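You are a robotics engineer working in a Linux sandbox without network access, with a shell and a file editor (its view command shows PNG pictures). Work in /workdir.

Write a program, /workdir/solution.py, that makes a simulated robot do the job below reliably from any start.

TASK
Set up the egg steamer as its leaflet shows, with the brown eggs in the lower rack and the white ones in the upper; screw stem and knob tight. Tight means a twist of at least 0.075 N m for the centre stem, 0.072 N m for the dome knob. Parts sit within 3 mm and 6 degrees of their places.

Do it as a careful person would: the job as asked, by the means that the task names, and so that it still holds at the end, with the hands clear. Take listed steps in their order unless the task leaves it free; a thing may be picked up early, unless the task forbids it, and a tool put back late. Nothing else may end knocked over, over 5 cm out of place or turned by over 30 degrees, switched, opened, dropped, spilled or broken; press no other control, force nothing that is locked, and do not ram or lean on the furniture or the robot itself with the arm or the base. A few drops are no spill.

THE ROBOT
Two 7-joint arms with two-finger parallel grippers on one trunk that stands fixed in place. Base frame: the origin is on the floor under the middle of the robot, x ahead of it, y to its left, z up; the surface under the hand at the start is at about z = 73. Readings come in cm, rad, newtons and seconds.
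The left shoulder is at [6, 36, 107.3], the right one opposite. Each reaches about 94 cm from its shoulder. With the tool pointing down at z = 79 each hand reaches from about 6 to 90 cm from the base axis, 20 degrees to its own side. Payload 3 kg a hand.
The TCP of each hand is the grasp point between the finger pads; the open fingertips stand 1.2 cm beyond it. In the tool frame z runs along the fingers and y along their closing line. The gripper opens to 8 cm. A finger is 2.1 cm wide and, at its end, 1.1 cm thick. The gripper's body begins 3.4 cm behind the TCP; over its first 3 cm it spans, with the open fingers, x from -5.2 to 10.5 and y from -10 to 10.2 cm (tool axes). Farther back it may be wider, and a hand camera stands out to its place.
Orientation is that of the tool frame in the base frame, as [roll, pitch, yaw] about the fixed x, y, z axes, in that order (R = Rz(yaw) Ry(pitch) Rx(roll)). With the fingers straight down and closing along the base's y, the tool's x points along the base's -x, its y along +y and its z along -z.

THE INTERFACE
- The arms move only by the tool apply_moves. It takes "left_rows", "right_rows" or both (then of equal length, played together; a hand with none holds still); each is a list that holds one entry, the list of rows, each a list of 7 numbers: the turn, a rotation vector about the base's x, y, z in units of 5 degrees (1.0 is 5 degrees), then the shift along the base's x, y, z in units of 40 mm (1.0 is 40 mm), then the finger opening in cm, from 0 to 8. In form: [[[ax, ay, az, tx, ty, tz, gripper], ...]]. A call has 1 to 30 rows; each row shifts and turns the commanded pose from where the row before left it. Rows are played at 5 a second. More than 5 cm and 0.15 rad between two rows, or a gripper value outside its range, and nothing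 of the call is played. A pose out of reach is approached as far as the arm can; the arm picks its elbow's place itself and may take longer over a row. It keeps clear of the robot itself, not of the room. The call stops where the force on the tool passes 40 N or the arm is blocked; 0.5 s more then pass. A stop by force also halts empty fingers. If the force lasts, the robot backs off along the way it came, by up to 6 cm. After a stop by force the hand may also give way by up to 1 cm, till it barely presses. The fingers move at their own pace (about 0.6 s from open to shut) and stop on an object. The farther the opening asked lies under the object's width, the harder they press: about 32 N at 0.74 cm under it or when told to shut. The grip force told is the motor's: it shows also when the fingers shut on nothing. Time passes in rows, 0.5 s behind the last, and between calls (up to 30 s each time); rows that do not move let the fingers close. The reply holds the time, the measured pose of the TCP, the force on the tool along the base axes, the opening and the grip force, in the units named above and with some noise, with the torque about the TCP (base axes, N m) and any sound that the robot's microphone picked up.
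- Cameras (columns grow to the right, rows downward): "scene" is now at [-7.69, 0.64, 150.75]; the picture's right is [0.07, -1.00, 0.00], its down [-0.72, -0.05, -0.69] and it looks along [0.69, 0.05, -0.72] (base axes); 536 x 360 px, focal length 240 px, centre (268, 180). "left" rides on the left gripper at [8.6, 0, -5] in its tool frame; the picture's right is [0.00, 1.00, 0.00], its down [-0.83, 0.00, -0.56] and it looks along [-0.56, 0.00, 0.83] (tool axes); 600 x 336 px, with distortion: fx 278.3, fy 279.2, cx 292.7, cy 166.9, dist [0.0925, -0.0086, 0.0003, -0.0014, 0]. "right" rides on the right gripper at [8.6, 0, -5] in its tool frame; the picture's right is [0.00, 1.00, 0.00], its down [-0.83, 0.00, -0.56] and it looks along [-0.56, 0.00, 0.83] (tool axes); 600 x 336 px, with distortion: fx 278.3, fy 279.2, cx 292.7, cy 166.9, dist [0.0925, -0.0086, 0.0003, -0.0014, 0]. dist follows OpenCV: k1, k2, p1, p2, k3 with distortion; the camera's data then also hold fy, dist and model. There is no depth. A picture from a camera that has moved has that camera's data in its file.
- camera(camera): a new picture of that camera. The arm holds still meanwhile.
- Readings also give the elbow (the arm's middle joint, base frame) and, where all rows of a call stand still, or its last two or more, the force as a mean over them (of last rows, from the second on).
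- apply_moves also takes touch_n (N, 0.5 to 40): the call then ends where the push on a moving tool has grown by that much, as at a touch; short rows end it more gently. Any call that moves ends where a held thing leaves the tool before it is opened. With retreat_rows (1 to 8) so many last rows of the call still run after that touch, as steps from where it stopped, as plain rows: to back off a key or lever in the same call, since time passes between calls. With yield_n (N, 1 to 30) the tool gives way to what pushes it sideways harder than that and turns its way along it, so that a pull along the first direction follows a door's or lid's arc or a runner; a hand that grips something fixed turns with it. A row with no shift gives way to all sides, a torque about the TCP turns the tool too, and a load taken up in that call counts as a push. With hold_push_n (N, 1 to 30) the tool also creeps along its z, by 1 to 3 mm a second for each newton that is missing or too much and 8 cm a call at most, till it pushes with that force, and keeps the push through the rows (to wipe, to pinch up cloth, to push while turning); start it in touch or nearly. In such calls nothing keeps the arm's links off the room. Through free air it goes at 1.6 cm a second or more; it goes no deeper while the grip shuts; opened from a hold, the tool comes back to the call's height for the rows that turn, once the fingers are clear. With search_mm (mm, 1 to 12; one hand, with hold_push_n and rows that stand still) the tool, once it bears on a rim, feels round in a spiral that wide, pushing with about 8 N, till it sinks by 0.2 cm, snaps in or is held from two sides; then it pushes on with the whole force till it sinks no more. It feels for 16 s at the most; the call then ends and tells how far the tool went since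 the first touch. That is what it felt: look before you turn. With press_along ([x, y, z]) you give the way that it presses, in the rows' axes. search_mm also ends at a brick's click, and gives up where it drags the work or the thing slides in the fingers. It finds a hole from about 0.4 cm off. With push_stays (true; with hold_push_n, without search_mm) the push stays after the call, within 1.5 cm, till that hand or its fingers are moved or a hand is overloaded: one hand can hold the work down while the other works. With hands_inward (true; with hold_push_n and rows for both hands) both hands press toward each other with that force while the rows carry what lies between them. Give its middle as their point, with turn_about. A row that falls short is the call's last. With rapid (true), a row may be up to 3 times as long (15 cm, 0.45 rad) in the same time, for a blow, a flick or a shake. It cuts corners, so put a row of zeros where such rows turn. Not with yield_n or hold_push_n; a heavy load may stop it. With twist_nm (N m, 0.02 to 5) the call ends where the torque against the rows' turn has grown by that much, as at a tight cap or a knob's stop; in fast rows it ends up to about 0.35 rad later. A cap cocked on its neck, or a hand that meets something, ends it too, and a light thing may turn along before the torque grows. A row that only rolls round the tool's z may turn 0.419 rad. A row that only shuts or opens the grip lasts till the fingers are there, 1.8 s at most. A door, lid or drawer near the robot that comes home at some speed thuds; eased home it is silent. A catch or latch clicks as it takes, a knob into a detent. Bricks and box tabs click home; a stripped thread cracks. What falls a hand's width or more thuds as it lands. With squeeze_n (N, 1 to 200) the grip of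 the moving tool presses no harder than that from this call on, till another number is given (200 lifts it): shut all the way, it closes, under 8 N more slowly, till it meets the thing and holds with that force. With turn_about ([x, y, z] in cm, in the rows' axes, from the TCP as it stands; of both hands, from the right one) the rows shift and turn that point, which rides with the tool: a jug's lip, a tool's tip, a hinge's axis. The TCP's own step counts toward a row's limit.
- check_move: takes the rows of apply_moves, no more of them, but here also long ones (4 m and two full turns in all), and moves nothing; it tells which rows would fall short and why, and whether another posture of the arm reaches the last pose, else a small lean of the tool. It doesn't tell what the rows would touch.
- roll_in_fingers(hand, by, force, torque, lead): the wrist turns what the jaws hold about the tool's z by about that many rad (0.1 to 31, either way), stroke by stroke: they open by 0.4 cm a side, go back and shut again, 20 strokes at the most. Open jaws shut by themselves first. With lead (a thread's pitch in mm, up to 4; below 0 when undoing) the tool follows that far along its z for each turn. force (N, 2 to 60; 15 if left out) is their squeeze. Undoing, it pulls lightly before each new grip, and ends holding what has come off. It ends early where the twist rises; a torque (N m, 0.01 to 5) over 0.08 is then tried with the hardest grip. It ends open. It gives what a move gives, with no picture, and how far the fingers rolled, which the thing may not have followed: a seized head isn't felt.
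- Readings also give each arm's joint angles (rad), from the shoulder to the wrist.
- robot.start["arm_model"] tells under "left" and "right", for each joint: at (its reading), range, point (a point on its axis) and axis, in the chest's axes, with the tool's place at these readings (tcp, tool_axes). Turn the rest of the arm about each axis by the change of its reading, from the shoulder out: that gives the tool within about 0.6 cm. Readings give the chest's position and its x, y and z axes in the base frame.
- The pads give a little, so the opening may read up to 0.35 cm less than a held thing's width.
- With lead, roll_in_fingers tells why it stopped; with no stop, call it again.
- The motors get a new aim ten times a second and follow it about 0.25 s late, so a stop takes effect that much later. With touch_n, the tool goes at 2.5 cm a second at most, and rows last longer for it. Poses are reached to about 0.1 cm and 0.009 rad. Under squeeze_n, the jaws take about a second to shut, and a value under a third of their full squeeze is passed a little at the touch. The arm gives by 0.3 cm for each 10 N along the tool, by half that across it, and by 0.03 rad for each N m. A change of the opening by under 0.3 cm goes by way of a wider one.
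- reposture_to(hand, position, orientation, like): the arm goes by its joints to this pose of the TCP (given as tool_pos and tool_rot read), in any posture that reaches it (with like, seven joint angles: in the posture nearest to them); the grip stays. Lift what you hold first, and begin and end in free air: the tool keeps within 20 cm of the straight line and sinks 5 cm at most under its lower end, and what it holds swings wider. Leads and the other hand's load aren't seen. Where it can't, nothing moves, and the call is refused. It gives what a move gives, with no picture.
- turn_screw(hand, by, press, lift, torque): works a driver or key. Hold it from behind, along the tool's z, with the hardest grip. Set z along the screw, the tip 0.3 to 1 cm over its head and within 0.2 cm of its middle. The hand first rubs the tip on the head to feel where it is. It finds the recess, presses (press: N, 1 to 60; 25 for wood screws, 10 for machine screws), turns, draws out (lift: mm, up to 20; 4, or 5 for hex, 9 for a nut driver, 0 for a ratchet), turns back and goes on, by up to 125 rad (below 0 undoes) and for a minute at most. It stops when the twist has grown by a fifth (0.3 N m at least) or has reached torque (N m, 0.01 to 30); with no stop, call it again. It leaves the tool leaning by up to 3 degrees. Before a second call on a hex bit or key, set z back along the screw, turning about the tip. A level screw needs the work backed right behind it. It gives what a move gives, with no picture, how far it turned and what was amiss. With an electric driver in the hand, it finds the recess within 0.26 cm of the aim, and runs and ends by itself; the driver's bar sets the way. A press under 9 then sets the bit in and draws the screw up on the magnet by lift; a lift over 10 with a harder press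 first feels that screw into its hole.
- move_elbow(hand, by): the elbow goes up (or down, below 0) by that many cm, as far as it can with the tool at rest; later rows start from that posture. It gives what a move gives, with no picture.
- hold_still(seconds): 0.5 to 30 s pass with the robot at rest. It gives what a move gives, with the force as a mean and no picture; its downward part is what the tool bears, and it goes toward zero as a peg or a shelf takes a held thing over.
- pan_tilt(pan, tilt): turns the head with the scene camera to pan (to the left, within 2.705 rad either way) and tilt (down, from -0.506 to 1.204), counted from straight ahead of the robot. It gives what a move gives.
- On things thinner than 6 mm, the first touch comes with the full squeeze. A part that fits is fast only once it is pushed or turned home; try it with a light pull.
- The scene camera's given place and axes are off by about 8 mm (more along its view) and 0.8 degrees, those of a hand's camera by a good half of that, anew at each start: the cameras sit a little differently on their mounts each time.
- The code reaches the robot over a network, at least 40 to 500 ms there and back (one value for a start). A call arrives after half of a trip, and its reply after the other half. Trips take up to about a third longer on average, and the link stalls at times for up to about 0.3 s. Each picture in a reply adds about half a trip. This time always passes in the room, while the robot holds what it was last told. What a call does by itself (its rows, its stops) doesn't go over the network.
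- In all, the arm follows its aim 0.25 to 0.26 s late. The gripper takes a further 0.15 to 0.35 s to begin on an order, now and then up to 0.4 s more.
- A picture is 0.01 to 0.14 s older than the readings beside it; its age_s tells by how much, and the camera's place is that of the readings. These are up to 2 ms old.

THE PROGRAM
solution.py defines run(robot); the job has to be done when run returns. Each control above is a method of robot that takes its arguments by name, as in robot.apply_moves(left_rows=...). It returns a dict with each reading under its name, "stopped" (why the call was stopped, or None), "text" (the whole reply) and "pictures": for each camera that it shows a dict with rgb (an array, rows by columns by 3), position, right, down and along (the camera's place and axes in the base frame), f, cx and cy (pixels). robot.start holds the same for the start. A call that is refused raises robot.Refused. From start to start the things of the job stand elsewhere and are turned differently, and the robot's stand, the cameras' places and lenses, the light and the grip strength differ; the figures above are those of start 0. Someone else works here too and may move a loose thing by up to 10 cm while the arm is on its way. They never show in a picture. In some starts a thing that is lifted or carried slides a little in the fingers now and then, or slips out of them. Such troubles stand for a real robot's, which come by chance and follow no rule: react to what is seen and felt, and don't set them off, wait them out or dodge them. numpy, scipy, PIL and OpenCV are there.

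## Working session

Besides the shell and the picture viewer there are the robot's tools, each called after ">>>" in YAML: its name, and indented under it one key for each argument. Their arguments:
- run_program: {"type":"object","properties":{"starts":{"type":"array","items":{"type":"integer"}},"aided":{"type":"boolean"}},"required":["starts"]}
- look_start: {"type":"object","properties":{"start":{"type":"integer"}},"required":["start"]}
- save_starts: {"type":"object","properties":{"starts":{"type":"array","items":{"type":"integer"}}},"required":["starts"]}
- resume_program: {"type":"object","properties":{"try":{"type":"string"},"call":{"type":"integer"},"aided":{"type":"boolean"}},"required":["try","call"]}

Start 0 reads:
clock: 0.0
left_tool_pos: [57.51, 24.38, 105.69]
left_tool_rot: [-3.142, 0.0, -3.141]
left_force: [0.2, -0.6, -0.5]
left_moment: [-0.04, 0.01, -0.01]
left_width: 8.01
left_finger_force: 0.1
left_joint angles: [0.091, -0.044, 0.129, 2.157, 0.007, 1.026, 0.218]
left_elbow: [12.84, 34.56, 139.12]
right_tool_pos: [51.05, -19.77, 102.13]
right_tool_rot: [-3.141, 0.0, 3.142]
right_force: [0.0, 0.5, 0.2]
right_moment: [-0.01, 0.03, -0.01]
right_width: 7.98
right_finger_force: 0.0
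right_joint angles: [0.237, -0.143, 0.106, 2.37, 0.019, 0.913, 0.332]
right_elbow: [9.31, -34.29, 139.53]
chest position: [-0.0, -0.01, 107.3]
chest axes: [[1.0, 0.0, 0.0], [0.0, 1.0, 0.0], [0.0, 0.0, 1.0]]
head pan, tilt: [0.073, 0.81]
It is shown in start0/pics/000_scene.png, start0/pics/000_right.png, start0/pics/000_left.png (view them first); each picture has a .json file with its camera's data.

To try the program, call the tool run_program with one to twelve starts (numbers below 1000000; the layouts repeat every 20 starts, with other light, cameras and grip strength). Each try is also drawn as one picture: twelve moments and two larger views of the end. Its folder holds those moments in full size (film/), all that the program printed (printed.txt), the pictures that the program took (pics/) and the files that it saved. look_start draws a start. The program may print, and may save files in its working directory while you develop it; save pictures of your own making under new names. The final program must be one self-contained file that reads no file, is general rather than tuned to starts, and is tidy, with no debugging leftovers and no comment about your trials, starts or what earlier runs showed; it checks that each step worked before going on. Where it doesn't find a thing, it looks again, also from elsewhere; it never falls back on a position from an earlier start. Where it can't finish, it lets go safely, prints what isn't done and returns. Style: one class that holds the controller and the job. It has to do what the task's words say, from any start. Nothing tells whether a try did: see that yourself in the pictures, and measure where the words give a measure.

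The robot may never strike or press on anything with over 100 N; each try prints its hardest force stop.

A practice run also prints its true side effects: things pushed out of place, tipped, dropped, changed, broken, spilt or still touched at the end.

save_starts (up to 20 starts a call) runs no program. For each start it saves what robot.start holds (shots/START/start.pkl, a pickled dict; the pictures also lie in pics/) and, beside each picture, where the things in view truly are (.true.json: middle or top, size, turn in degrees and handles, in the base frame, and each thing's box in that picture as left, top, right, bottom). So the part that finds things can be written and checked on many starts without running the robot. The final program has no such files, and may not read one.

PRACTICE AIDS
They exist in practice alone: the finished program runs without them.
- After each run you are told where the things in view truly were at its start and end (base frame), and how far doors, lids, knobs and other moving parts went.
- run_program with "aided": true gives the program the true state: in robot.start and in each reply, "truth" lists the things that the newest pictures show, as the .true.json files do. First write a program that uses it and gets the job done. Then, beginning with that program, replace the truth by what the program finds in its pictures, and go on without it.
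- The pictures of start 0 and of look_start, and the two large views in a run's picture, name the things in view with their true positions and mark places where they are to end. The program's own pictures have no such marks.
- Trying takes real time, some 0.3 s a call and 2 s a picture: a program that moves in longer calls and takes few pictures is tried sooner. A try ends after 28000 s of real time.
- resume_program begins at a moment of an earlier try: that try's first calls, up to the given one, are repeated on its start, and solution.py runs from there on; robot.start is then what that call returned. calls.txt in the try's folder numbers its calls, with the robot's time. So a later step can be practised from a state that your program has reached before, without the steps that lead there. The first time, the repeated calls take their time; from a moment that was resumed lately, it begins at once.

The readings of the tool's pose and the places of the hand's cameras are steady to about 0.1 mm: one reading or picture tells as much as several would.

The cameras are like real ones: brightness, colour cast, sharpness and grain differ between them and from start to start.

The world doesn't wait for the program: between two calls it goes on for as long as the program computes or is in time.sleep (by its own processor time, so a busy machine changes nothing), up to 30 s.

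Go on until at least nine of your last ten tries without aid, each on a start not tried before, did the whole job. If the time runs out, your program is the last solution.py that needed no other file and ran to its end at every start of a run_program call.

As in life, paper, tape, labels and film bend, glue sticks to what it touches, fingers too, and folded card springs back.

```bash
cd /workdir; ls -laR . | head -50; cat start0/pics/*.json; nproc; free -g; python3 -c "import cv2, scipy, numpy; print(cv2.__version__, scipy.__version__, numpy.__version__)"; python3 --version
```

```text
.:
total 16
drwxr-xr-x  4 agent agent 4096 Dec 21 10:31 .
drwxr-xr-x 22 root  root  4096 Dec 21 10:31 ..
drwxr-xr-x  2 agent agent 4096 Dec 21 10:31 pics
drwxr-xr-x  3 agent agent 4096 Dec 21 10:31 start0

./pics:
total 8
drwxr-xr-x 2 agent agent 4096 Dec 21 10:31 .
drwxr-xr-x 4 agent agent 4096 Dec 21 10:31 ..

./start0:
total 12
drwxr-xr-x 3 agent agent 4096 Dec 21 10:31 .
drwxr-xr-x 4 agent agent 4096 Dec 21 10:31 ..
drwxr-xr-x 2 agent agent 4096 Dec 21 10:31 pics

./start0/pics:
total 840
drwxr-xr-x 2 agent agent   4096 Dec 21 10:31 .
drwxr-xr-x 3 agent agent   4096 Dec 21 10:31 ..
-rw-r--r-- 1 agent agent    274 Jan  1  1970 000_left.json
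-rw-r--r-- 1 agent agent 273150 Jan  1  1970 000_left.png
-rw-r--r-- 1 agent agent    274 Jan  1  1970 000_right.json
-rw-r--r-- 1 agent agent 270388 Jan  1  1970 000_right.png
-rw-r--r-- 1 agent agent    195 Jan  1  1970 000_scene.json
-rw-r--r-- 1 agent agent 290551 Jan  1  1970 000_scene.png
{"position": [48.87, 24.38, 110.86], "right": [0.0005, 1.0, -0.0006], "down": [0.8268, -0.0001, 0.5626], "along": [0.5626, -0.0008, -0.8268], "f": 278.3, "cx": 292.7, "cy": 166.9, "fy": 279.2, "dist": [0.0925, -0.0086, 0.0003, -0.0014, 0], "model": "radial", "age_s": 0.089}{"position": [42.49, -19.79, 107.2], "right": [0.0007, 1.0, -0.0004], "down": [0.8267, -0.0003, 0.5626], "along": [0.5626, -0.0007, -0.8267], "f": 278.3, "cx": 292.7, "cy": 166.9, "fy": 279.2, "dist": [0.0925, -0.0086, 0.0003, -0.0014, 0], "model": "radial", "age_s": 0.106}{"position": [-7.69, 0.64, 150.75], "right": [0.0737, -0.9973, 0.0], "down": [-0.7218, -0.0534, -0.6901], "along": [0.6882, 0.0509, -0.7237], "f": 240.3, "cx": 268.0, "cy": 180.0, "age_s": 0.104}2
               total        used        free      shared  buff/cache   available
Mem:               3           0           3           0           0           3
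Swap:              0           0           0
4.12.0 1.16.1 2.3.5
Python 3.13.15
```

View /workdir/start0/pics/000_scene.png

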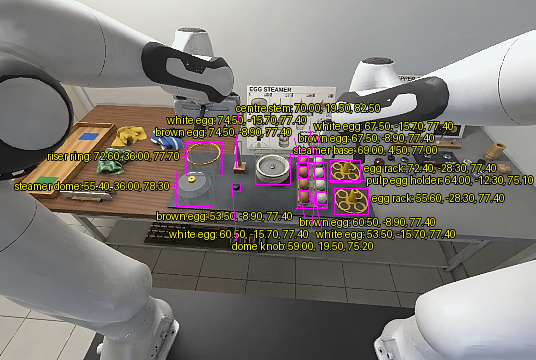

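View /workdir/start0/pics/000_right.png

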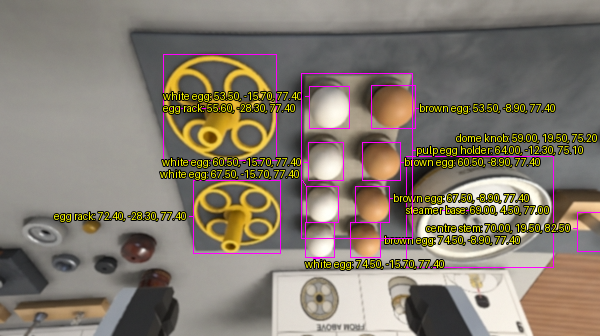

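View /workdir/start0/pics/000_left.png

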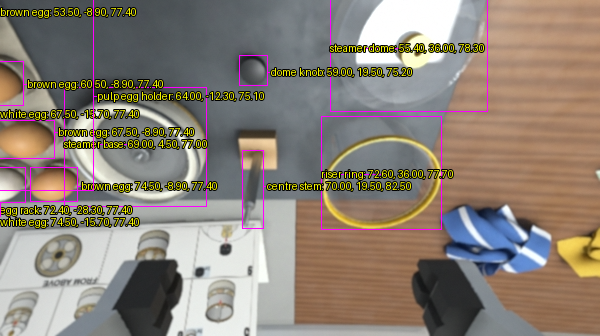

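>>> save_starts:
  starts: [0,1,2,3,4,5,6,7,8,9,10,11,12,13,14,15,16,17,18,19]

```text
shots/0: start.pkl, pics/000_scene.true.json, pics/000_right.true.json, pics/000_left.true.json
shots/1: start.pkl, pics/000_scene.true.json, pics/000_right.true.json, pics/000_left.true.json
shots/2: start.pkl, pics/000_scene.true.json, pics/000_right.true.json, pics/000_left.true.json
shots/3: start.pkl, pics/000_scene.true.json, pics/000_right.true.json, pics/000_left.true.json
shots/4: start.pkl, pics/000_scene.true.json, pics/000_right.true.json, pics/000_left.true.json
shots/5: start.pkl, pics/000_scene.true.json, pics/000_right.true.json, pics/000_left.true.json
shots/6: start.pkl, pics/000_scene.true.json, pics/000_right.true.json, pics/000_left.true.json
shots/7: start.pkl, pics/000_scene.true.json, pics/000_right.true.json, pics/000_left.true.json
shots/8: start.pkl, pics/000_scene.true.json, pics/000_right.true.json, pics/000_left.true.json
shots/9: start.pkl, pics/000_scene.true.json, pics/000_right.true.json, pics/000_left.true.json
shots/10: start.pkl, pics/000_scene.true.json, pics/000_right.true.json, pics/000_left.true.json
shots/11: start.pkl, pics/000_scene.true.json, pics/000_right.true.json, pics/000_left.true.json
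shots/12: start.pkl, pics/000_scene.true.json, pics/000_right.true.json, pics/000_left.true.json
shots/13: start.pkl, pics/000_scene.true.json, pics/000_right.true.json, pics/000_left.true.json
shots/14: start.pkl, pics/000_scene.true.json, pics/000_right.true.json, pics/000_left.true.json
shots/15: start.pkl, pics/000_scene.true.json, pics/000_right.true.json, pics/000_left.true.json
shots/16: start.pkl, pics/000_scene.true.json, pics/000_right.true.json, pics/000_left.true.json
shots/17: start.pkl, pics/000_scene.true.json, pics/000_right.true.json, pics/000_left.true.json
shots/18: start.pkl, pics/000_scene.true.json, pics/000_right.true.json, pics/000_left.true.json
shots/19: start.pkl, pics/000_scene.true.json, pics/000_right.true.json, pics/000_left.true.json
```

```bash
cd /workdir; ls shots/0 shots/0/pics; cat shots/0/pics/000_scene.true.json; python3 -c "
import pickle
s=pickle.load(open('shots/0/start.pkl','rb'))
for k,v in s.items():
    if k!='pictures': print(k,':',v)
for c,p in s['pictures'].items():
    print(c,{k:(v if k!='rgb' else v.shape) for k,v in p.items()})
"
```

```text
shots/0:
pics
start.pkl

shots/0/pics:
000_left.json
000_left.png
000_left.true.json
000_right.json
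000_right.png
000_right.true.json
000_scene.json
000_scene.png
000_scene.true.json
{"time_s": 0.0, "things": [{"name": "steamer base", "centre": [69.0, 4.5, 77.0], "size": [15.2, 15.2, 5.7], "yaw": -90.0, "tilt": 0, "foot_top_z": [74.2, 79.9], "box": [255, 153, 290, 184]}, {"name": "egg rack", "centre": [72.4, -28.3, 77.4], "size": [13.2, 13.2, 6.4], "yaw": -90.0, "tilt": 0, "foot_top_z": [74.2, 80.6], "box": [330, 160, 360, 182]}, {"name": "brown egg", "centre": [53.5, -8.9, 77.4], "size": [4.2, 4.2, 5.6], "yaw": -90.0, "tilt": 0, "foot_top_z": [74.6, 80.2], "box": [299, 191, 310, 203]}, {"name": "brown egg", "centre": [60.5, -8.9, 77.4], "size": [4.2, 4.2, 5.6], "yaw": -90.0, "tilt": 0, "foot_top_z": [74.6, 80.2], "box": [299, 178, 309, 190]}, {"name": "brown egg", "centre": [67.5, -8.9, 77.4], "size": [4.2, 4.2, 5.6], "yaw": -90.0, "tilt": 0, "foot_top_z": [74.6, 80.2], "box": [298, 166, 308, 178]}, {"name": "brown egg", "centre": [74.5, -8.9, 77.4], "size": [4.2, 4.2, 5.6], "yaw": -90.0, "tilt": 0, "foot_top_z": [74.6, 80.2], "box": [298, 156, 308, 166]}, {"name": "egg rack", "centre": [55.6, -28.3, 77.4], "size": [13.2, 13.2, 6.4], "yaw": -90.0, "tilt": 0, "foot_top_z": [74.2, 80.6], "box": [334, 188, 368, 214]}, {"name": "white egg", "centre": [53.5, -15.7, 77.4], "size": [4.2, 4.2, 5.6], "yaw": -90.0, "tilt": 0, "foot_top_z": [74.6, 80.2], "box": [316, 192, 327, 204]}, {"name": "white egg", "centre": [60.5, -15.7, 77.4], "size": [4.2, 4.2, 5.6], "yaw": -90.0, "tilt": 0, "foot_top_z": [74.6, 80.2], "box": [315, 179, 325, 191]}, {"name": "white egg", "centre": [67.5, -15.7, 77.4], "size": [4.2, 4.2, 5.6], "yaw": -90.0, "tilt": 0, "foot_top_z": [74.6, 80.2], "box": [314, 167, 324, 178]}, {"name": "white egg", "centre": [74.5, -15.7, 77.4], "size": [4.2, 4.2, 5.6], "yaw":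 -90.0, "tilt": 0, "foot_top_z": [74.6, 80.2], "box": [313, 156, 323, 167]}, {"name": "riser ring", "centre": [72.6, 36.0, 77.7], "size": [15.0, 15.0, 7.1], "yaw": -90.0, "tilt": 0, "foot_top_z": [74.2, 81.3], "box": [186, 142, 222, 175]}, {"name": "steamer dome", "centre": [55.4, 36.0, 78.3], "size": [14.3, 14.3, 8.3], "yaw": -90.0, "tilt": 0, "foot_top_z": [74.2, 82.5], "box": [176, 171, 213, 206]}, {"name": "centre stem", "centre": [70.0, 19.5, 82.5], "size": [1.4, 1.4, 16.1], "yaw": -90.0, "tilt": 0, "foot_top_z": [74.5, 90.6], "box": [236, 141, 241, 167]}, {"name": "dome knob", "centre": [59.0, 19.5, 75.2], "size": [3.2, 3.0, 2.0], "yaw": -90.0, "tilt": 0, "foot_top_z": [74.2, 76.2], "box": [232, 183, 240, 191]}, {"name": "pulp egg holder", "centre": [64.0, -12.3, 75.1], "size": [12.0, 26.0, 1.8], "yaw": -90.0, "tilt": 0, "foot_top_z": [74.2, 76.0], "box": [297, 162, 327, 208]}]}stopped : None
text : clock: 0.0
left_tool_pos: [57.51, 24.38, 105.69]
left_tool_rot: [-3.142, 0.0, -3.141]
left_force: [0.2, -0.6, -0.5]
left_moment: [-0.04, 0.01, -0.01]
left_width: 8.01
left_finger_force: 0.1
left_joint angles: [0.091, -0.044, 0.129, 2.157, 0.007, 1.026, 0.218]
left_elbow: [12.84, 34.56, 139.12]
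right_tool_pos: [51.05, -19.77, 102.13]
right_tool_rot: [-3.141, 0.0, 3.142]
right_force: [0.0, 0.5, 0.2]
right_moment: [-0.01, 0.03, -0.01]
right_width: 7.98
right_finger_force: 0.0
right_joint angles: [0.237, -0.143, 0.106, 2.37, 0.019, 0.913, 0.332]
right_elbow: [9.31, -34.29, 139.53]
chest position: [-0.0, -0.01, 107.3]
chest axes: [[1.0, 0.0, 0.0], [0.0, 1.0, 0.0], [0.0, 0.0, 1.0]]
head pan, tilt: [0.073, 0.81]
clock : 0.0
left_tool_pos : [57.51, 24.38, 105.69]
left_tool_rot : [-3.142, 0.0, -3.141]
left_force : [0.2, -0.6, -0.5]
left_moment : [-0.04, 0.01, -0.01]
left_width : 8.01
left_finger_force : 0.1
left_joint angles : [0.091, -0.044, 0.129, 2.157, 0.007, 1.026, 0.218]
left_elbow : [12.84, 34.56, 139.12]
right_tool_pos : [51.05, -19.77, 102.13]
right_tool_rot : [-3.141, 0.0, 3.142]
right_force : [0.0, 0.5, 0.2]
right_moment : [-0.01, 0.03, -0.01]
right_width : 7.98
right_finger_force : 0.0
right_joint angles : [0.237, -0.143, 0.106, 2.37, 0.019, 0.913, 0.332]
right_elbow : [9.31, -34.29, 139.53]
chest position : [-0.0, -0.01, 107.3]
chest axes : [[1.0, 0.0, 0.0], [0.0, 1.0, 0.0], [0.0, 0.0, 1.0]]
head pan, tilt : [0.073, 0.81]
arm_model : {'left': {'at': [0.09163, -0.04346, 0.12915, 2.1581, 0.00646, 1.0266, 0.21729], 'range': [[-2.86234, 2.86234], [-1.72788, 1.72788], [-2.86234, 2.86234], [0.10472, 3.03687], [-2.86234, 2.86234], [-0.57596, 3.12414], [-3.64774, 2.07694]], 'point': [[6.0, 36.0, 0.0], [6.0, 36.0, 0.0], [4.64, 36.13, 31.57], [12.68, 34.32, 31.93], [48.92, 26.26, 19.1], [48.92, 26.26, 19.1], [57.51, 24.36, 8.4]], 'axis': [[0.0, 0.0, -1.0], [0.0915, 0.9958, 0.0], [0.0432, -0.004, -0.9991], [0.2189, 0.9757, 0.0056], [-0.8354, 0.1845, 0.5177], [0.2157, 0.9765, 0.0001], [-0.0001, -0.0001, 1.0]], 'slides': [False, False, False, False, False, False, False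], 'tcp': [57.51, 24.37, -1.6], 'tool_axes': [[-1.0, 0.0001, -0.0001], [0.0001, 1.0, 0.0001], [0.0001, 0.0001, -1.0]]}, 'right': {'at': [0.23719, -0.14382, 0.10664, 2.37103, 0.01937, 0.91368, 0.33109], 'range': [[-2.86234, 2.86234], [-1.72788, 1.72788], [-2.86234, 2.86234], [0.10472, 3.03687], [-2.86234, 2.86234], [-0.57596, 3.12414], [-3.64774, 2.07694]], 'point': [[6.0, -36.0, 0.0], [6.0, -36.0, 0.0], [1.6, -37.06, 31.27], [9.28, -34.3, 32.45], [42.75, -22.63, 15.52], [42.75, -22.63, 15.52], [51.07, -19.77, 4.82]], 'axis': [[0.0, 0.0, 1.0], [-0.235, 0.972, 0.0], [-0.1393, -0.0337, 0.9897], [-0.3361, 0.9417, -0.0153], [0.7487, 0.2574, -0.6109], [-0.325, 0.9457, 0.0], [0.0, 0.0, -1.0]], 'slides': [False, False, False, False, False, False, False], 'tcp': [51.07, -19.77, -5.18], 'tool_axes': [[-1.0, 0.0, 0.0], [0.0, 1.0, 0.0], [0.0, 0.0, -1.0]]}}
scene {'position': array([ -7.69,   0.64, 150.75]), 'right': array([ 0.0737, -0.9973,  0.    ]), 'down': array([-0.7218, -0.0534, -0.6901]), 'along': array([ 0.6882,  0.0509, -0.7237]), 'f': 240.3, 'cx': 268.0, 'cy': 180.0, 'age_s': 0.104, 'rgb': (360, 536, 3)}
right {'position': array([ 42.49, -19.79, 107.2 ]), 'right': array([ 7.e-04,  1.e+00, -4.e-04]), 'down': array([ 8.267e-01, -3.000e-04,  5.626e-01]), 'along': array([ 5.626e-01, -7.000e-04, -8.267e-01]), 'f': 278.3, 'cx': 292.7, 'cy': 166.9, 'fy': 279.2, 'dist': array([ 0.0925, -0.0086,  0.0003, -0.0014,  0.    ]), 'model': 'radial', 'age_s': 0.106, 'rgb': (336, 600, 3)}
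left {'position': array([ 48.87,  24.38, 110.86]), 'right': array([ 5.e-04,  1.e+00, -6.e-04]), 'down': array([ 8.268e-01, -1.000e-04,  5.626e-01]), 'along': array([ 5.626e-01, -8.000e-04, -8.268e-01]), 'f': 278.3, 'cx': 292.7, 'cy': 166.9, 'fy': 279.2, 'dist': array([ 0.0925, -0.0086,  0.0003, -0.0014,  0.    ]), 'model': 'radial', 'age_s': 0.089, 'rgb': (336, 600, 3)}
```

```bash
cd /workdir; mkdir -p dev; cat > dev/layouts.py <<'E'
import pickle,json,numpy as np,cv2
ims=[]
for s in range(20):
    st=pickle.load(open(f'shots/{s}/start.pkl','rb'))
    th={}
    allth=[]
    for c in ['scene','left','right']:
        for t in json.load(open(f'shots/{s}/pics/000_{c}.true.json'))['things']:
            key=(t['name'],tuple(t['centre']))
            th[key]=t
    print('---',s,st['left_tool_pos'],st['right_tool_pos'],st['head pan, tilt'],st['chest position'], st['pictures']['scene']['f'], st['pictures']['left']['f'], st['pictures']['right']['f'])
    print('   '+'; '.join(f"{t['name']} {t['centre']} y{t['yaw']}" for t in th.values() if 'brown' not in t['name'] and 'white' not in t['name']))
    ims.append(st['pictures']['scene']['rgb'])
    if s<20:
        print('   sizes',{t['name'][:8]:t['size'] for t in th.values()})
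for k in range(2):
    rows=[np.hstack([cv2.resize(i[70:260,110:430],None,fx=2,fy=2,interpolation=cv2.INTER_CUBIC) for i in ims[k*10+r*2:k*10+r*2+2]]) for r in range(5)]
    cv2.imwrite(f'dev/scenes{k}.png',np.vstack(rows)[:,:,::-1])
E
python3 dev/layouts.py
```

```text
--- 0 [57.51, 24.38, 105.69] [51.05, -19.77, 102.13] [0.073, 0.81] [-0.0, -0.01, 107.3] 240.3 278.3 278.3
   steamer base [69.0, 4.5, 77.0] y-90.0; egg rack [72.4, -28.3, 77.4] y-90.0; egg rack [55.6, -28.3, 77.4] y-90.0; riser ring [72.6, 36.0, 77.7] y-90.0; steamer dome [55.4, 36.0, 78.3] y-90.0; centre stem [70.0, 19.5, 82.5] y-90.0; dome knob [59.0, 19.5, 75.2] y-90.0; pulp egg holder [64.0, -12.3, 75.1] y-90.0
   sizes {'steamer ': [14.3, 14.3, 8.3], 'egg rack': [13.2, 13.2, 6.4], 'brown eg': [4.2, 4.2, 5.6], 'white eg': [4.2, 4.2, 5.6], 'riser ri': [15.0, 15.0, 7.1], 'centre s': [1.4, 1.4, 16.1], 'dome kno': [3.2, 3.0, 2.0], 'pulp egg': [12.0, 26.0, 1.8]}
--- 1 [50.46, 14.69, 105.1] [63.84, -23.38, 100.46] [0.066, 0.801] [0.0, 0.01, 107.29] 253.5 278.3 278.3
   steamer base [69.0, 4.5, 77.0] y-90.0; egg rack [72.4, -28.3, 77.4] y-90.0; egg rack [55.6, -28.3, 77.4] y-90.0; riser ring [72.6, 36.0, 77.7] y-90.0; steamer dome [55.4, 36.0, 78.3] y-90.0; centre stem [70.0, 19.5, 82.5] y-90.0; dome knob [59.0, 19.5, 75.2] y-90.0; pulp egg holder [64.0, -12.3, 75.1] y-90.0
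   sizes {'steamer ': [14.3, 14.3, 8.3], 'egg rack': [13.2, 13.2, 6.4], 'brown eg': [4.2, 4.2, 5.6], 'white eg': [4.2, 4.2, 5.6], 'riser ri': [15.0, 15.0, 7.1], 'centre s': [1.4, 1.4, 16.1], 'dome kno': [3.2, 3.0, 2.0], 'pulp egg': [12.0, 26.0, 1.8]}
--- 2 [60.69, 22.51, 109.07] [59.46, -21.69, 107.19] [0.126, 0.829] [-0.01, 0.01, 107.29] 238.6 278.3 278.3
   steamer base [69.0, 4.5, 77.0] y-90.0; egg rack [72.4, -28.3, 77.4] y-90.0; egg rack [55.6, -28.3, 77.4] y-90.0; riser ring [72.6, 36.0, 77.7] y-90.0; steamer dome [55.4, 36.0, 78.3] y-90.0; centre stem [70.0, 19.5, 82.5] y-90.0; dome knob [59.0, 19.5, 75.2] y-90.0; pulp egg holder [64.0, -12.3, 75.1] y-90.0
   sizes {'steamer ': [14.3, 14.3, 8.3], 'egg rack': [13.2, 13.2, 6.4], 'brown eg': [4.2, 4.2, 5.6], 'white eg': [4.2, 4.2, 5.6], 'riser ri': [15.0, 15.0, 7.1], 'centre s': [1.4, 1.4, 16.1], 'dome kno': [3.2, 3.0, 2.0], 'pulp egg': [12.0, 26.0, 1.8]}
--- 3 [62.76, 23.15, 102.36] [58.32, -20.45, 103.3] [0.009, 0.826] [0.01, 0.02, 107.32] 200.7 278.3 278.3
   steamer base [69.0, 4.5, 77.0] y-90.0; egg rack [72.4, -28.3, 77.4] y-90.0; egg rack [55.6, -28.3, 77.4] y-90.0; riser ring [72.6, 36.0, 77.7] y-90.0; steamer dome [55.4, 36.0, 78.3] y-90.0; centre stem [70.0, 19.5, 82.5] y-90.0; dome knob [59.0, 19.5, 75.2] y-90.0; stem holder [70.0, 19.5, 75.6] y-90.0
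   sizes {'steamer ': [14.3, 14.3, 8.3], 'egg rack': [13.2, 13.2, 6.4], 'brown eg': [4.2, 4.2, 5.6], 'white eg': [4.2, 4.2, 5.6], 'riser ri': [15.0, 15.0, 7.1], 'centre s': [1.4, 1.4, 16.1], 'dome kno': [3.2, 3.0, 2.0], 'stem hol': [5.0, 5.0, 2.8]}
--- 4 [64.61, 19.18, 104.69] [51.77, -28.36, 101.38] [0.079, 0.796] [-0.01, -0.01, 107.3] 205.8 278.3 278.3
   steamer base [69.0, 4.5, 77.0] y-90.0; egg rack [72.4, -28.3, 77.4] y-90.0; egg rack [55.6, -28.3, 77.4] y-90.0; riser ring [72.6, 36.0, 77.7] y-90.0; steamer dome [55.4, 36.0, 78.3] y-90.0; centre stem [70.0, 19.5, 82.5] y-90.0; dome knob [59.0, 19.5, 75.2] y-90.0; stem holder [70.0, 19.5, 75.6] y-90.0
   sizes {'steamer ': [14.3, 14.3, 8.3], 'egg rack': [13.2, 13.2, 6.4], 'brown eg': [4.2, 4.2, 5.6], 'white eg': [4.2, 4.2, 5.6], 'riser ri': [15.0, 15.0, 7.1], 'centre s': [1.4, 1.4, 16.1], 'dome kno': [3.2, 3.0, 2.0], 'stem hol': [5.0, 5.0, 2.8]}
--- 5 [46.99, 23.96, 106.6] [60.06, -22.03, 100.88] [-0.009, 0.801] [0.0, -0.01, 107.3] 213.8 278.3 278.3
   steamer base [69.0, 4.5, 77.0] y-90.0; egg rack [72.4, -28.3, 77.4] y-90.0; egg rack [55.6, -28.3, 77.4] y-90.0; riser ring [72.6, 36.0, 77.7] y-90.0; steamer dome [55.4, 36.0, 78.3] y-90.0; centre stem [70.0, 19.5, 82.5] y-90.0; dome knob [59.0, 19.5, 75.2] y-90.0; pulp egg holder [64.0, -12.3, 75.1] y-90.0
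   sizes {'steamer ': [14.3, 14.3, 8.3], 'egg rack': [13.2, 13.2, 6.4], 'brown eg': [4.2, 4.2, 5.6], 'white eg': [4.2, 4.2, 5.6], 'riser ri': [15.0, 15.0, 7.1], 'centre s': [1.4, 1.4, 16.1], 'dome kno': [3.2, 3.0, 2.0], 'pulp egg': [12.0, 26.0, 1.8]}
--- 6 [60.41, 24.39, 105.55] [60.94, -23.94, 102.82] [0.017, 0.799] [0.01, 0.01, 107.3] 206.0 278.3 278.3
   steamer base [69.0, 4.5, 77.0] y-90.0; egg rack [72.4, -28.3, 77.4] y-90.0; egg rack [55.6, -28.3, 77.4] y-90.0; riser ring [72.6, 36.0, 77.7] y-90.0; steamer dome [55.4, 36.0, 78.3] y-90.0; centre stem [70.0, 19.5, 82.5] y-90.0; dome knob [59.0, 19.5, 75.2] y-90.0; pulp egg holder [64.0, -12.3, 75.1] y-90.0
   sizes {'steamer ': [14.3, 14.3, 8.3], 'egg rack': [13.2, 13.2, 6.4], 'brown eg': [4.2, 4.2, 5.6], 'white eg': [4.2, 4.2, 5.6], 'riser ri': [15.0, 15.0, 7.1], 'centre s': [1.4, 1.4, 16.1], 'dome kno': [3.2, 3.0, 2.0], 'pulp egg': [12.0, 26.0, 1.8]}
--- 7 [58.73, 25.0, 107.21] [62.73, -27.46, 105.7] [0.059, 0.801] [-0.0, -0.01, 107.29] 217.9 278.3 278.3
   steamer base [69.0, 4.5, 77.0] y-90.0; egg rack [72.4, -28.3, 77.4] y-90.0; egg rack [55.6, -28.3, 77.4] y-90.0; riser ring [72.6, 36.0, 77.7] y-90.0; steamer dome [55.4, 36.0, 78.3] y-90.0; centre stem [70.0, 19.5, 82.5] y-90.0; dome knob [59.0, 19.5, 75.2] y-90.0; stem holder [70.0, 19.5, 75.6] y-90.0
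   sizes {'steamer ': [14.3, 14.3, 8.3], 'egg rack': [13.2, 13.2, 6.4], 'brown eg': [4.2, 4.2, 5.6], 'white eg': [4.2, 4.2, 5.6], 'riser ri': [15.0, 15.0, 7.1], 'centre s': [1.4, 1.4, 16.1], 'dome kno': [3.2, 3.0, 2.0], 'stem hol': [5.0, 5.0, 2.8]}
--- 8 [62.37, 20.55, 104.33] [55.38, -27.22, 100.69] [0.091, 0.817] [-0.02, -0.01, 107.3] 274.6 278.3 278.3
   steamer base [69.0, 4.5, 77.0] y-90.0; egg rack [72.4, -28.3, 77.4] y-90.0; egg rack [55.6, -28.3, 77.4] y-90.0; riser ring [72.6, 36.0, 77.7] y-90.0; steamer dome [55.4, 36.0, 78.3] y-90.0; centre stem [70.0, 19.5, 82.5] y-90.0; dome knob [59.0, 19.5, 75.2] y-90.0; stem holder [70.0, 19.5, 75.6] y-90.0
   sizes {'steamer ': [14.3, 14.3, 8.3], 'egg rack': [13.2, 13.2, 6.4], 'brown eg': [4.2, 4.2, 5.6], 'white eg': [4.2, 4.2, 5.6], 'riser ri': [15.0, 15.0, 7.1], 'centre s': [1.4, 1.4, 16.1], 'dome kno': [3.2, 3.0, 2.0], 'stem hol': [5.0, 5.0, 2.8]}
--- 9 [50.65, 19.39, 106.95] [50.9, -19.71, 108.82] [0.131, 0.836] [-0.0, 0.0, 107.31] 219.3 278.3 278.3
   steamer base [69.0, 4.5, 77.0] y-90.0; egg rack [72.4, -28.3, 77.4] y-90.0; egg rack [55.6, -28.3, 77.4] y-90.0; riser ring [72.6, 36.0, 77.7] y-90.0; steamer dome [55.4, 36.0, 78.3] y-90.0; centre stem [70.0, 19.5, 82.5] y-90.0; dome knob [59.0, 19.5, 75.2] y-90.0; stem holder [70.0, 19.5, 75.6] y-90.0
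   sizes {'steamer ': [14.3, 14.3, 8.3], 'egg rack': [13.2, 13.2, 6.4], 'brown eg': [4.2, 4.2, 5.6], 'white eg': [4.2, 4.2, 5.6], 'riser ri': [15.0, 15.0, 7.1], 'centre s': [1.4, 1.4, 16.1], 'dome kno': [3.2, 3.0, 2.0], 'stem hol': [5.0, 5.0, 2.8]}
--- 10 [54.21, 22.32, 100.06] [48.26, -18.65, 101.69] [0.054, 0.801] [-0.01, -0.0, 107.31] 245.9 278.3 278.3
   steamer base [69.0, 4.5, 77.0] y-90.0; egg rack [72.4, -28.3, 77.4] y-90.0; egg rack [55.6, -28.3, 77.4] y-90.0; riser ring [72.6, 36.0, 77.7] y-90.0; steamer dome [55.4, 36.0, 78.3] y-90.0; centre stem [70.0, 19.5, 82.5] y-90.0; dome knob [59.0, 19.5, 75.2] y-90.0; stem holder [70.0, 19.5, 75.6] y-90.0
   sizes {'steamer ': [14.3, 14.3, 8.3], 'egg rack': [13.2, 13.2, 6.4], 'brown eg': [4.2, 4.2, 5.6], 'white eg': [4.2, 4.2, 5.6], 'riser ri': [15.0, 15.0, 7.1], 'centre s': [1.4, 1.4, 16.1], 'dome kno': [3.2, 3.0, 2.0], 'stem hol': [5.0, 5.0, 2.8]}
--- 11 [53.38, 18.89, 103.21] [49.76, -18.75, 106.64] [0.075, 0.812] [0.01, 0.01, 107.31] 264.1 278.3 278.3
   steamer base [69.0, 4.5, 77.0] y-90.0; egg rack [72.4, -28.3, 77.4] y-90.0; egg rack [55.6, -28.3, 77.4] y-90.0; riser ring [72.6, 36.0, 77.7] y-90.0; steamer dome [55.4, 36.0, 78.3] y-90.0; centre stem [70.0, 19.5, 82.5] y-90.0; dome knob [59.0, 19.5, 75.2] y-90.0; stem holder [70.0, 19.5, 75.6] y-90.0
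   sizes {'steamer ': [14.3, 14.3, 8.3], 'egg rack': [13.2, 13.2, 6.4], 'brown eg': [4.2, 4.2, 5.6], 'white eg': [4.2, 4.2, 5.6], 'riser ri': [15.0, 15.0, 7.1], 'centre s': [1.4, 1.4, 16.1], 'dome kno': [3.2, 3.0, 2.0], 'stem hol': [5.0, 5.0, 2.8]}
--- 12 [61.7, 19.5, 105.66] [59.23, -31.98, 105.7] [0.009, 0.792] [-0.0, 0.01, 107.29] 199.7 278.3 278.3
   steamer base [69.0, 4.5, 77.0] y-90.0; egg rack [72.4, -28.3, 77.4] y-90.0; egg rack [55.6, -28.3, 77.4] y-90.0; riser ring [72.6, 36.0, 77.7] y-90.0; steamer dome [55.4, 36.0, 78.3] y-90.0; centre stem [70.0, 19.5, 82.5] y-90.0; dome knob [59.0, 19.5, 75.2] y-90.0; stem holder [70.0, 19.5, 75.6] y-90.0
   sizes {'steamer ': [14.3, 14.3, 8.3], 'egg rack': [13.2, 13.2, 6.4], 'brown eg': [4.2, 4.2, 5.6], 'white eg': [4.2, 4.2, 5.6], 'riser ri': [15.0, 15.0, 7.1], 'centre s': [1.4, 1.4, 16.1], 'dome kno': [3.2, 3.0, 2.0], 'stem hol': [5.0, 5.0, 2.8]}
--- 13 [54.76, 25.72, 99.63] [48.1, -21.09, 110.12] [0.017, 0.813] [-0.01, -0.0, 107.3] 261.2 278.3 278.3
   steamer base [69.0, 4.5, 77.0] y-90.0; egg rack [72.4, -28.3, 77.4] y-90.0; egg rack [55.6, -28.3, 77.4] y-90.0; riser ring [72.6, 36.0, 77.7] y-90.0; steamer dome [55.4, 36.0, 78.3] y-90.0; centre stem [70.0, 19.5, 82.5] y-90.0; dome knob [59.0, 19.5, 75.2] y-90.0; stem holder [70.0, 19.5, 75.6] y-90.0
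   sizes {'steamer ': [14.3, 14.3, 8.3], 'egg rack': [13.2, 13.2, 6.4], 'brown eg': [4.2, 4.2, 5.6], 'white eg': [4.2, 4.2, 5.6], 'riser ri': [15.0, 15.0, 7.1], 'centre s': [1.4, 1.4, 16.1], 'dome kno': [3.2, 3.0, 2.0], 'stem hol': [5.0, 5.0, 2.8]}
--- 14 [51.64, 16.27, 104.43] [54.53, -29.49, 110.59] [0.051, 0.806] [0.01, -0.0, 107.29] 220.4 278.3 278.3
   steamer base [69.0, 4.5, 77.0] y-90.0; egg rack [72.4, -28.3, 77.4] y-90.0; egg rack [55.6, -28.3, 77.4] y-90.0; riser ring [72.6, 36.0, 77.7] y-90.0; steamer dome [55.4, 36.0, 78.3] y-90.0; centre stem [70.0, 19.5, 82.5] y-90.0; dome knob [59.0, 19.5, 75.2] y-90.0; stem holder [70.0, 19.5, 75.6] y-90.0
   sizes {'steamer ': [14.3, 14.3, 8.3], 'egg rack': [13.2, 13.2, 6.4], 'brown eg': [4.2, 4.2, 5.6], 'white eg': [4.2, 4.2, 5.6], 'riser ri': [15.0, 15.0, 7.1], 'centre s': [1.4, 1.4, 16.1], 'dome kno': [3.2, 3.0, 2.0], 'stem hol': [5.0, 5.0, 2.8]}
--- 15 [60.38, 22.38, 100.1] [55.59, -32.28, 101.7] [-0.026, 0.84] [-0.01, -0.01, 107.3] 224.4 278.3 278.3
   steamer base [69.1, 3.4, 77.0] y-90.0; egg rack [72.6, -29.4, 77.4] y-90.0; egg rack [55.8, -29.5, 77.4] y-90.0; riser ring [72.6, 34.9, 77.7] y-90.0; steamer dome [55.4, 34.8, 78.3] y-90.0; centre stem [70.1, 18.4, 82.5] y-90.0; dome knob [59.1, 18.3, 75.2] y-90.0; stem holder [70.1, 18.4, 75.6] y-90.0
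   sizes {'steamer ': [14.3, 14.3, 8.3], 'egg rack': [13.2, 13.2, 6.4], 'brown eg': [4.2, 4.2, 5.6], 'white eg': [4.2, 4.2, 5.6], 'riser ri': [15.0, 15.0, 7.1], 'centre s': [1.4, 1.4, 16.1], 'dome kno': [3.2, 3.0, 2.0], 'stem hol': [5.0, 5.0, 2.8]}
--- 16 [60.44, 28.86, 104.03] [63.07, -24.45, 106.77] [0.098, 0.81] [-0.01, -0.0, 107.31] 208.8 278.3 278.3
   steamer base [69.0, 4.5, 77.0] y-90.0; egg rack [72.4, -28.3, 77.4] y-90.0; egg rack [55.6, -28.3, 77.4] y-90.0; riser ring [72.6, 36.0, 77.7] y-90.0; steamer dome [55.4, 36.0, 78.3] y-90.0; centre stem [70.0, 19.5, 82.5] y-90.0; dome knob [59.0, 19.5, 75.2] y-90.0; stem holder [70.0, 19.5, 75.6] y-90.0
   sizes {'steamer ': [14.3, 14.3, 8.3], 'egg rack': [13.2, 13.2, 6.4], 'brown eg': [4.2, 4.2, 5.6], 'white eg': [4.2, 4.2, 5.6], 'riser ri': [15.0, 15.0, 7.1], 'centre s': [1.4, 1.4, 16.1], 'dome kno': [3.2, 3.0, 2.0], 'stem hol': [5.0, 5.0, 2.8]}
--- 17 [54.46, 16.76, 110.33] [56.14, -28.46, 100.65] [0.112, 0.817] [-0.0, -0.02, 107.31] 212.8 278.3 278.3
   steamer base [69.0, 4.5, 77.0] y-90.0; egg rack [72.4, -28.3, 77.4] y-90.0; egg rack [55.6, -28.3, 77.4] y-90.0; riser ring [72.6, 36.0, 77.7] y-90.0; steamer dome [55.4, 36.0, 78.3] y-90.0; centre stem [70.0, 19.5, 82.5] y-90.0; dome knob [59.0, 19.5, 75.2] y-90.0; pulp egg holder [64.0, -12.3, 75.1] y-90.0
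   sizes {'steamer ': [14.3, 14.3, 8.3], 'egg rack': [13.2, 13.2, 6.4], 'brown eg': [4.2, 4.2, 5.6], 'white eg': [4.2, 4.2, 5.6], 'riser ri': [15.0, 15.0, 7.1], 'centre s': [1.4, 1.4, 16.1], 'dome kno': [3.2, 3.0, 2.0], 'pulp egg': [12.0, 26.0, 1.8]}
--- 18 [55.35, 16.32, 108.83] [63.39, -27.22, 105.99] [0.017, 0.803] [0.01, -0.0, 107.31] 269.4 278.3 278.3
   steamer base [69.0, 4.5, 77.0] y-90.0; egg rack [72.4, -28.3, 77.4] y-90.0; egg rack [55.6, -28.3, 77.4] y-90.0; riser ring [72.6, 36.0, 77.7] y-90.0; steamer dome [55.4, 36.0, 78.3] y-90.0; centre stem [70.0, 19.5, 82.5] y-90.0; dome knob [59.0, 19.5, 75.2] y-90.0; pulp egg holder [64.0, -12.3, 75.1] y-90.0
   sizes {'steamer ': [14.3, 14.3, 8.3], 'egg rack': [13.2, 13.2, 6.4], 'brown eg': [4.2, 4.2, 5.6], 'white eg': [4.2, 4.2, 5.6], 'riser ri': [15.0, 15.0, 7.1], 'centre s': [1.4, 1.4, 16.1], 'dome kno': [3.2, 3.0, 2.0], 'pulp egg': [12.0, 26.0, 1.8]}
--- 19 [58.75, 22.33, 108.36] [62.31, -26.78, 99.92] [0.07, 0.789] [-0.01, -0.01, 107.29] 209.5 278.3 278.3
   steamer base [69.0, 4.5, 77.0] y-90.0; egg rack [72.4, -28.3, 77.4] y-90.0; egg rack [55.6, -28.3, 77.4] y-90.0; riser ring [72.6, 36.0, 77.7] y-90.0; steamer dome [55.4, 36.0, 78.3] y-90.0; centre stem [70.0, 19.5, 82.5] y-90.0; dome knob [59.0, 19.5, 75.2] y-90.0; pulp egg holder [64.0, -12.3, 75.1] y-90.0
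   sizes {'steamer ': [14.3, 14.3, 8.3], 'egg rack': [13.2, 13.2, 6.4], 'brown eg': [4.2, 4.2, 5.6], 'white eg': [4.2, 4.2, 5.6], 'riser ri': [15.0, 15.0, 7.1], 'centre s': [1.4, 1.4, 16.1], 'dome kno': [3.2, 3.0, 2.0], 'pulp egg': [12.0, 26.0, 1.8]}
```

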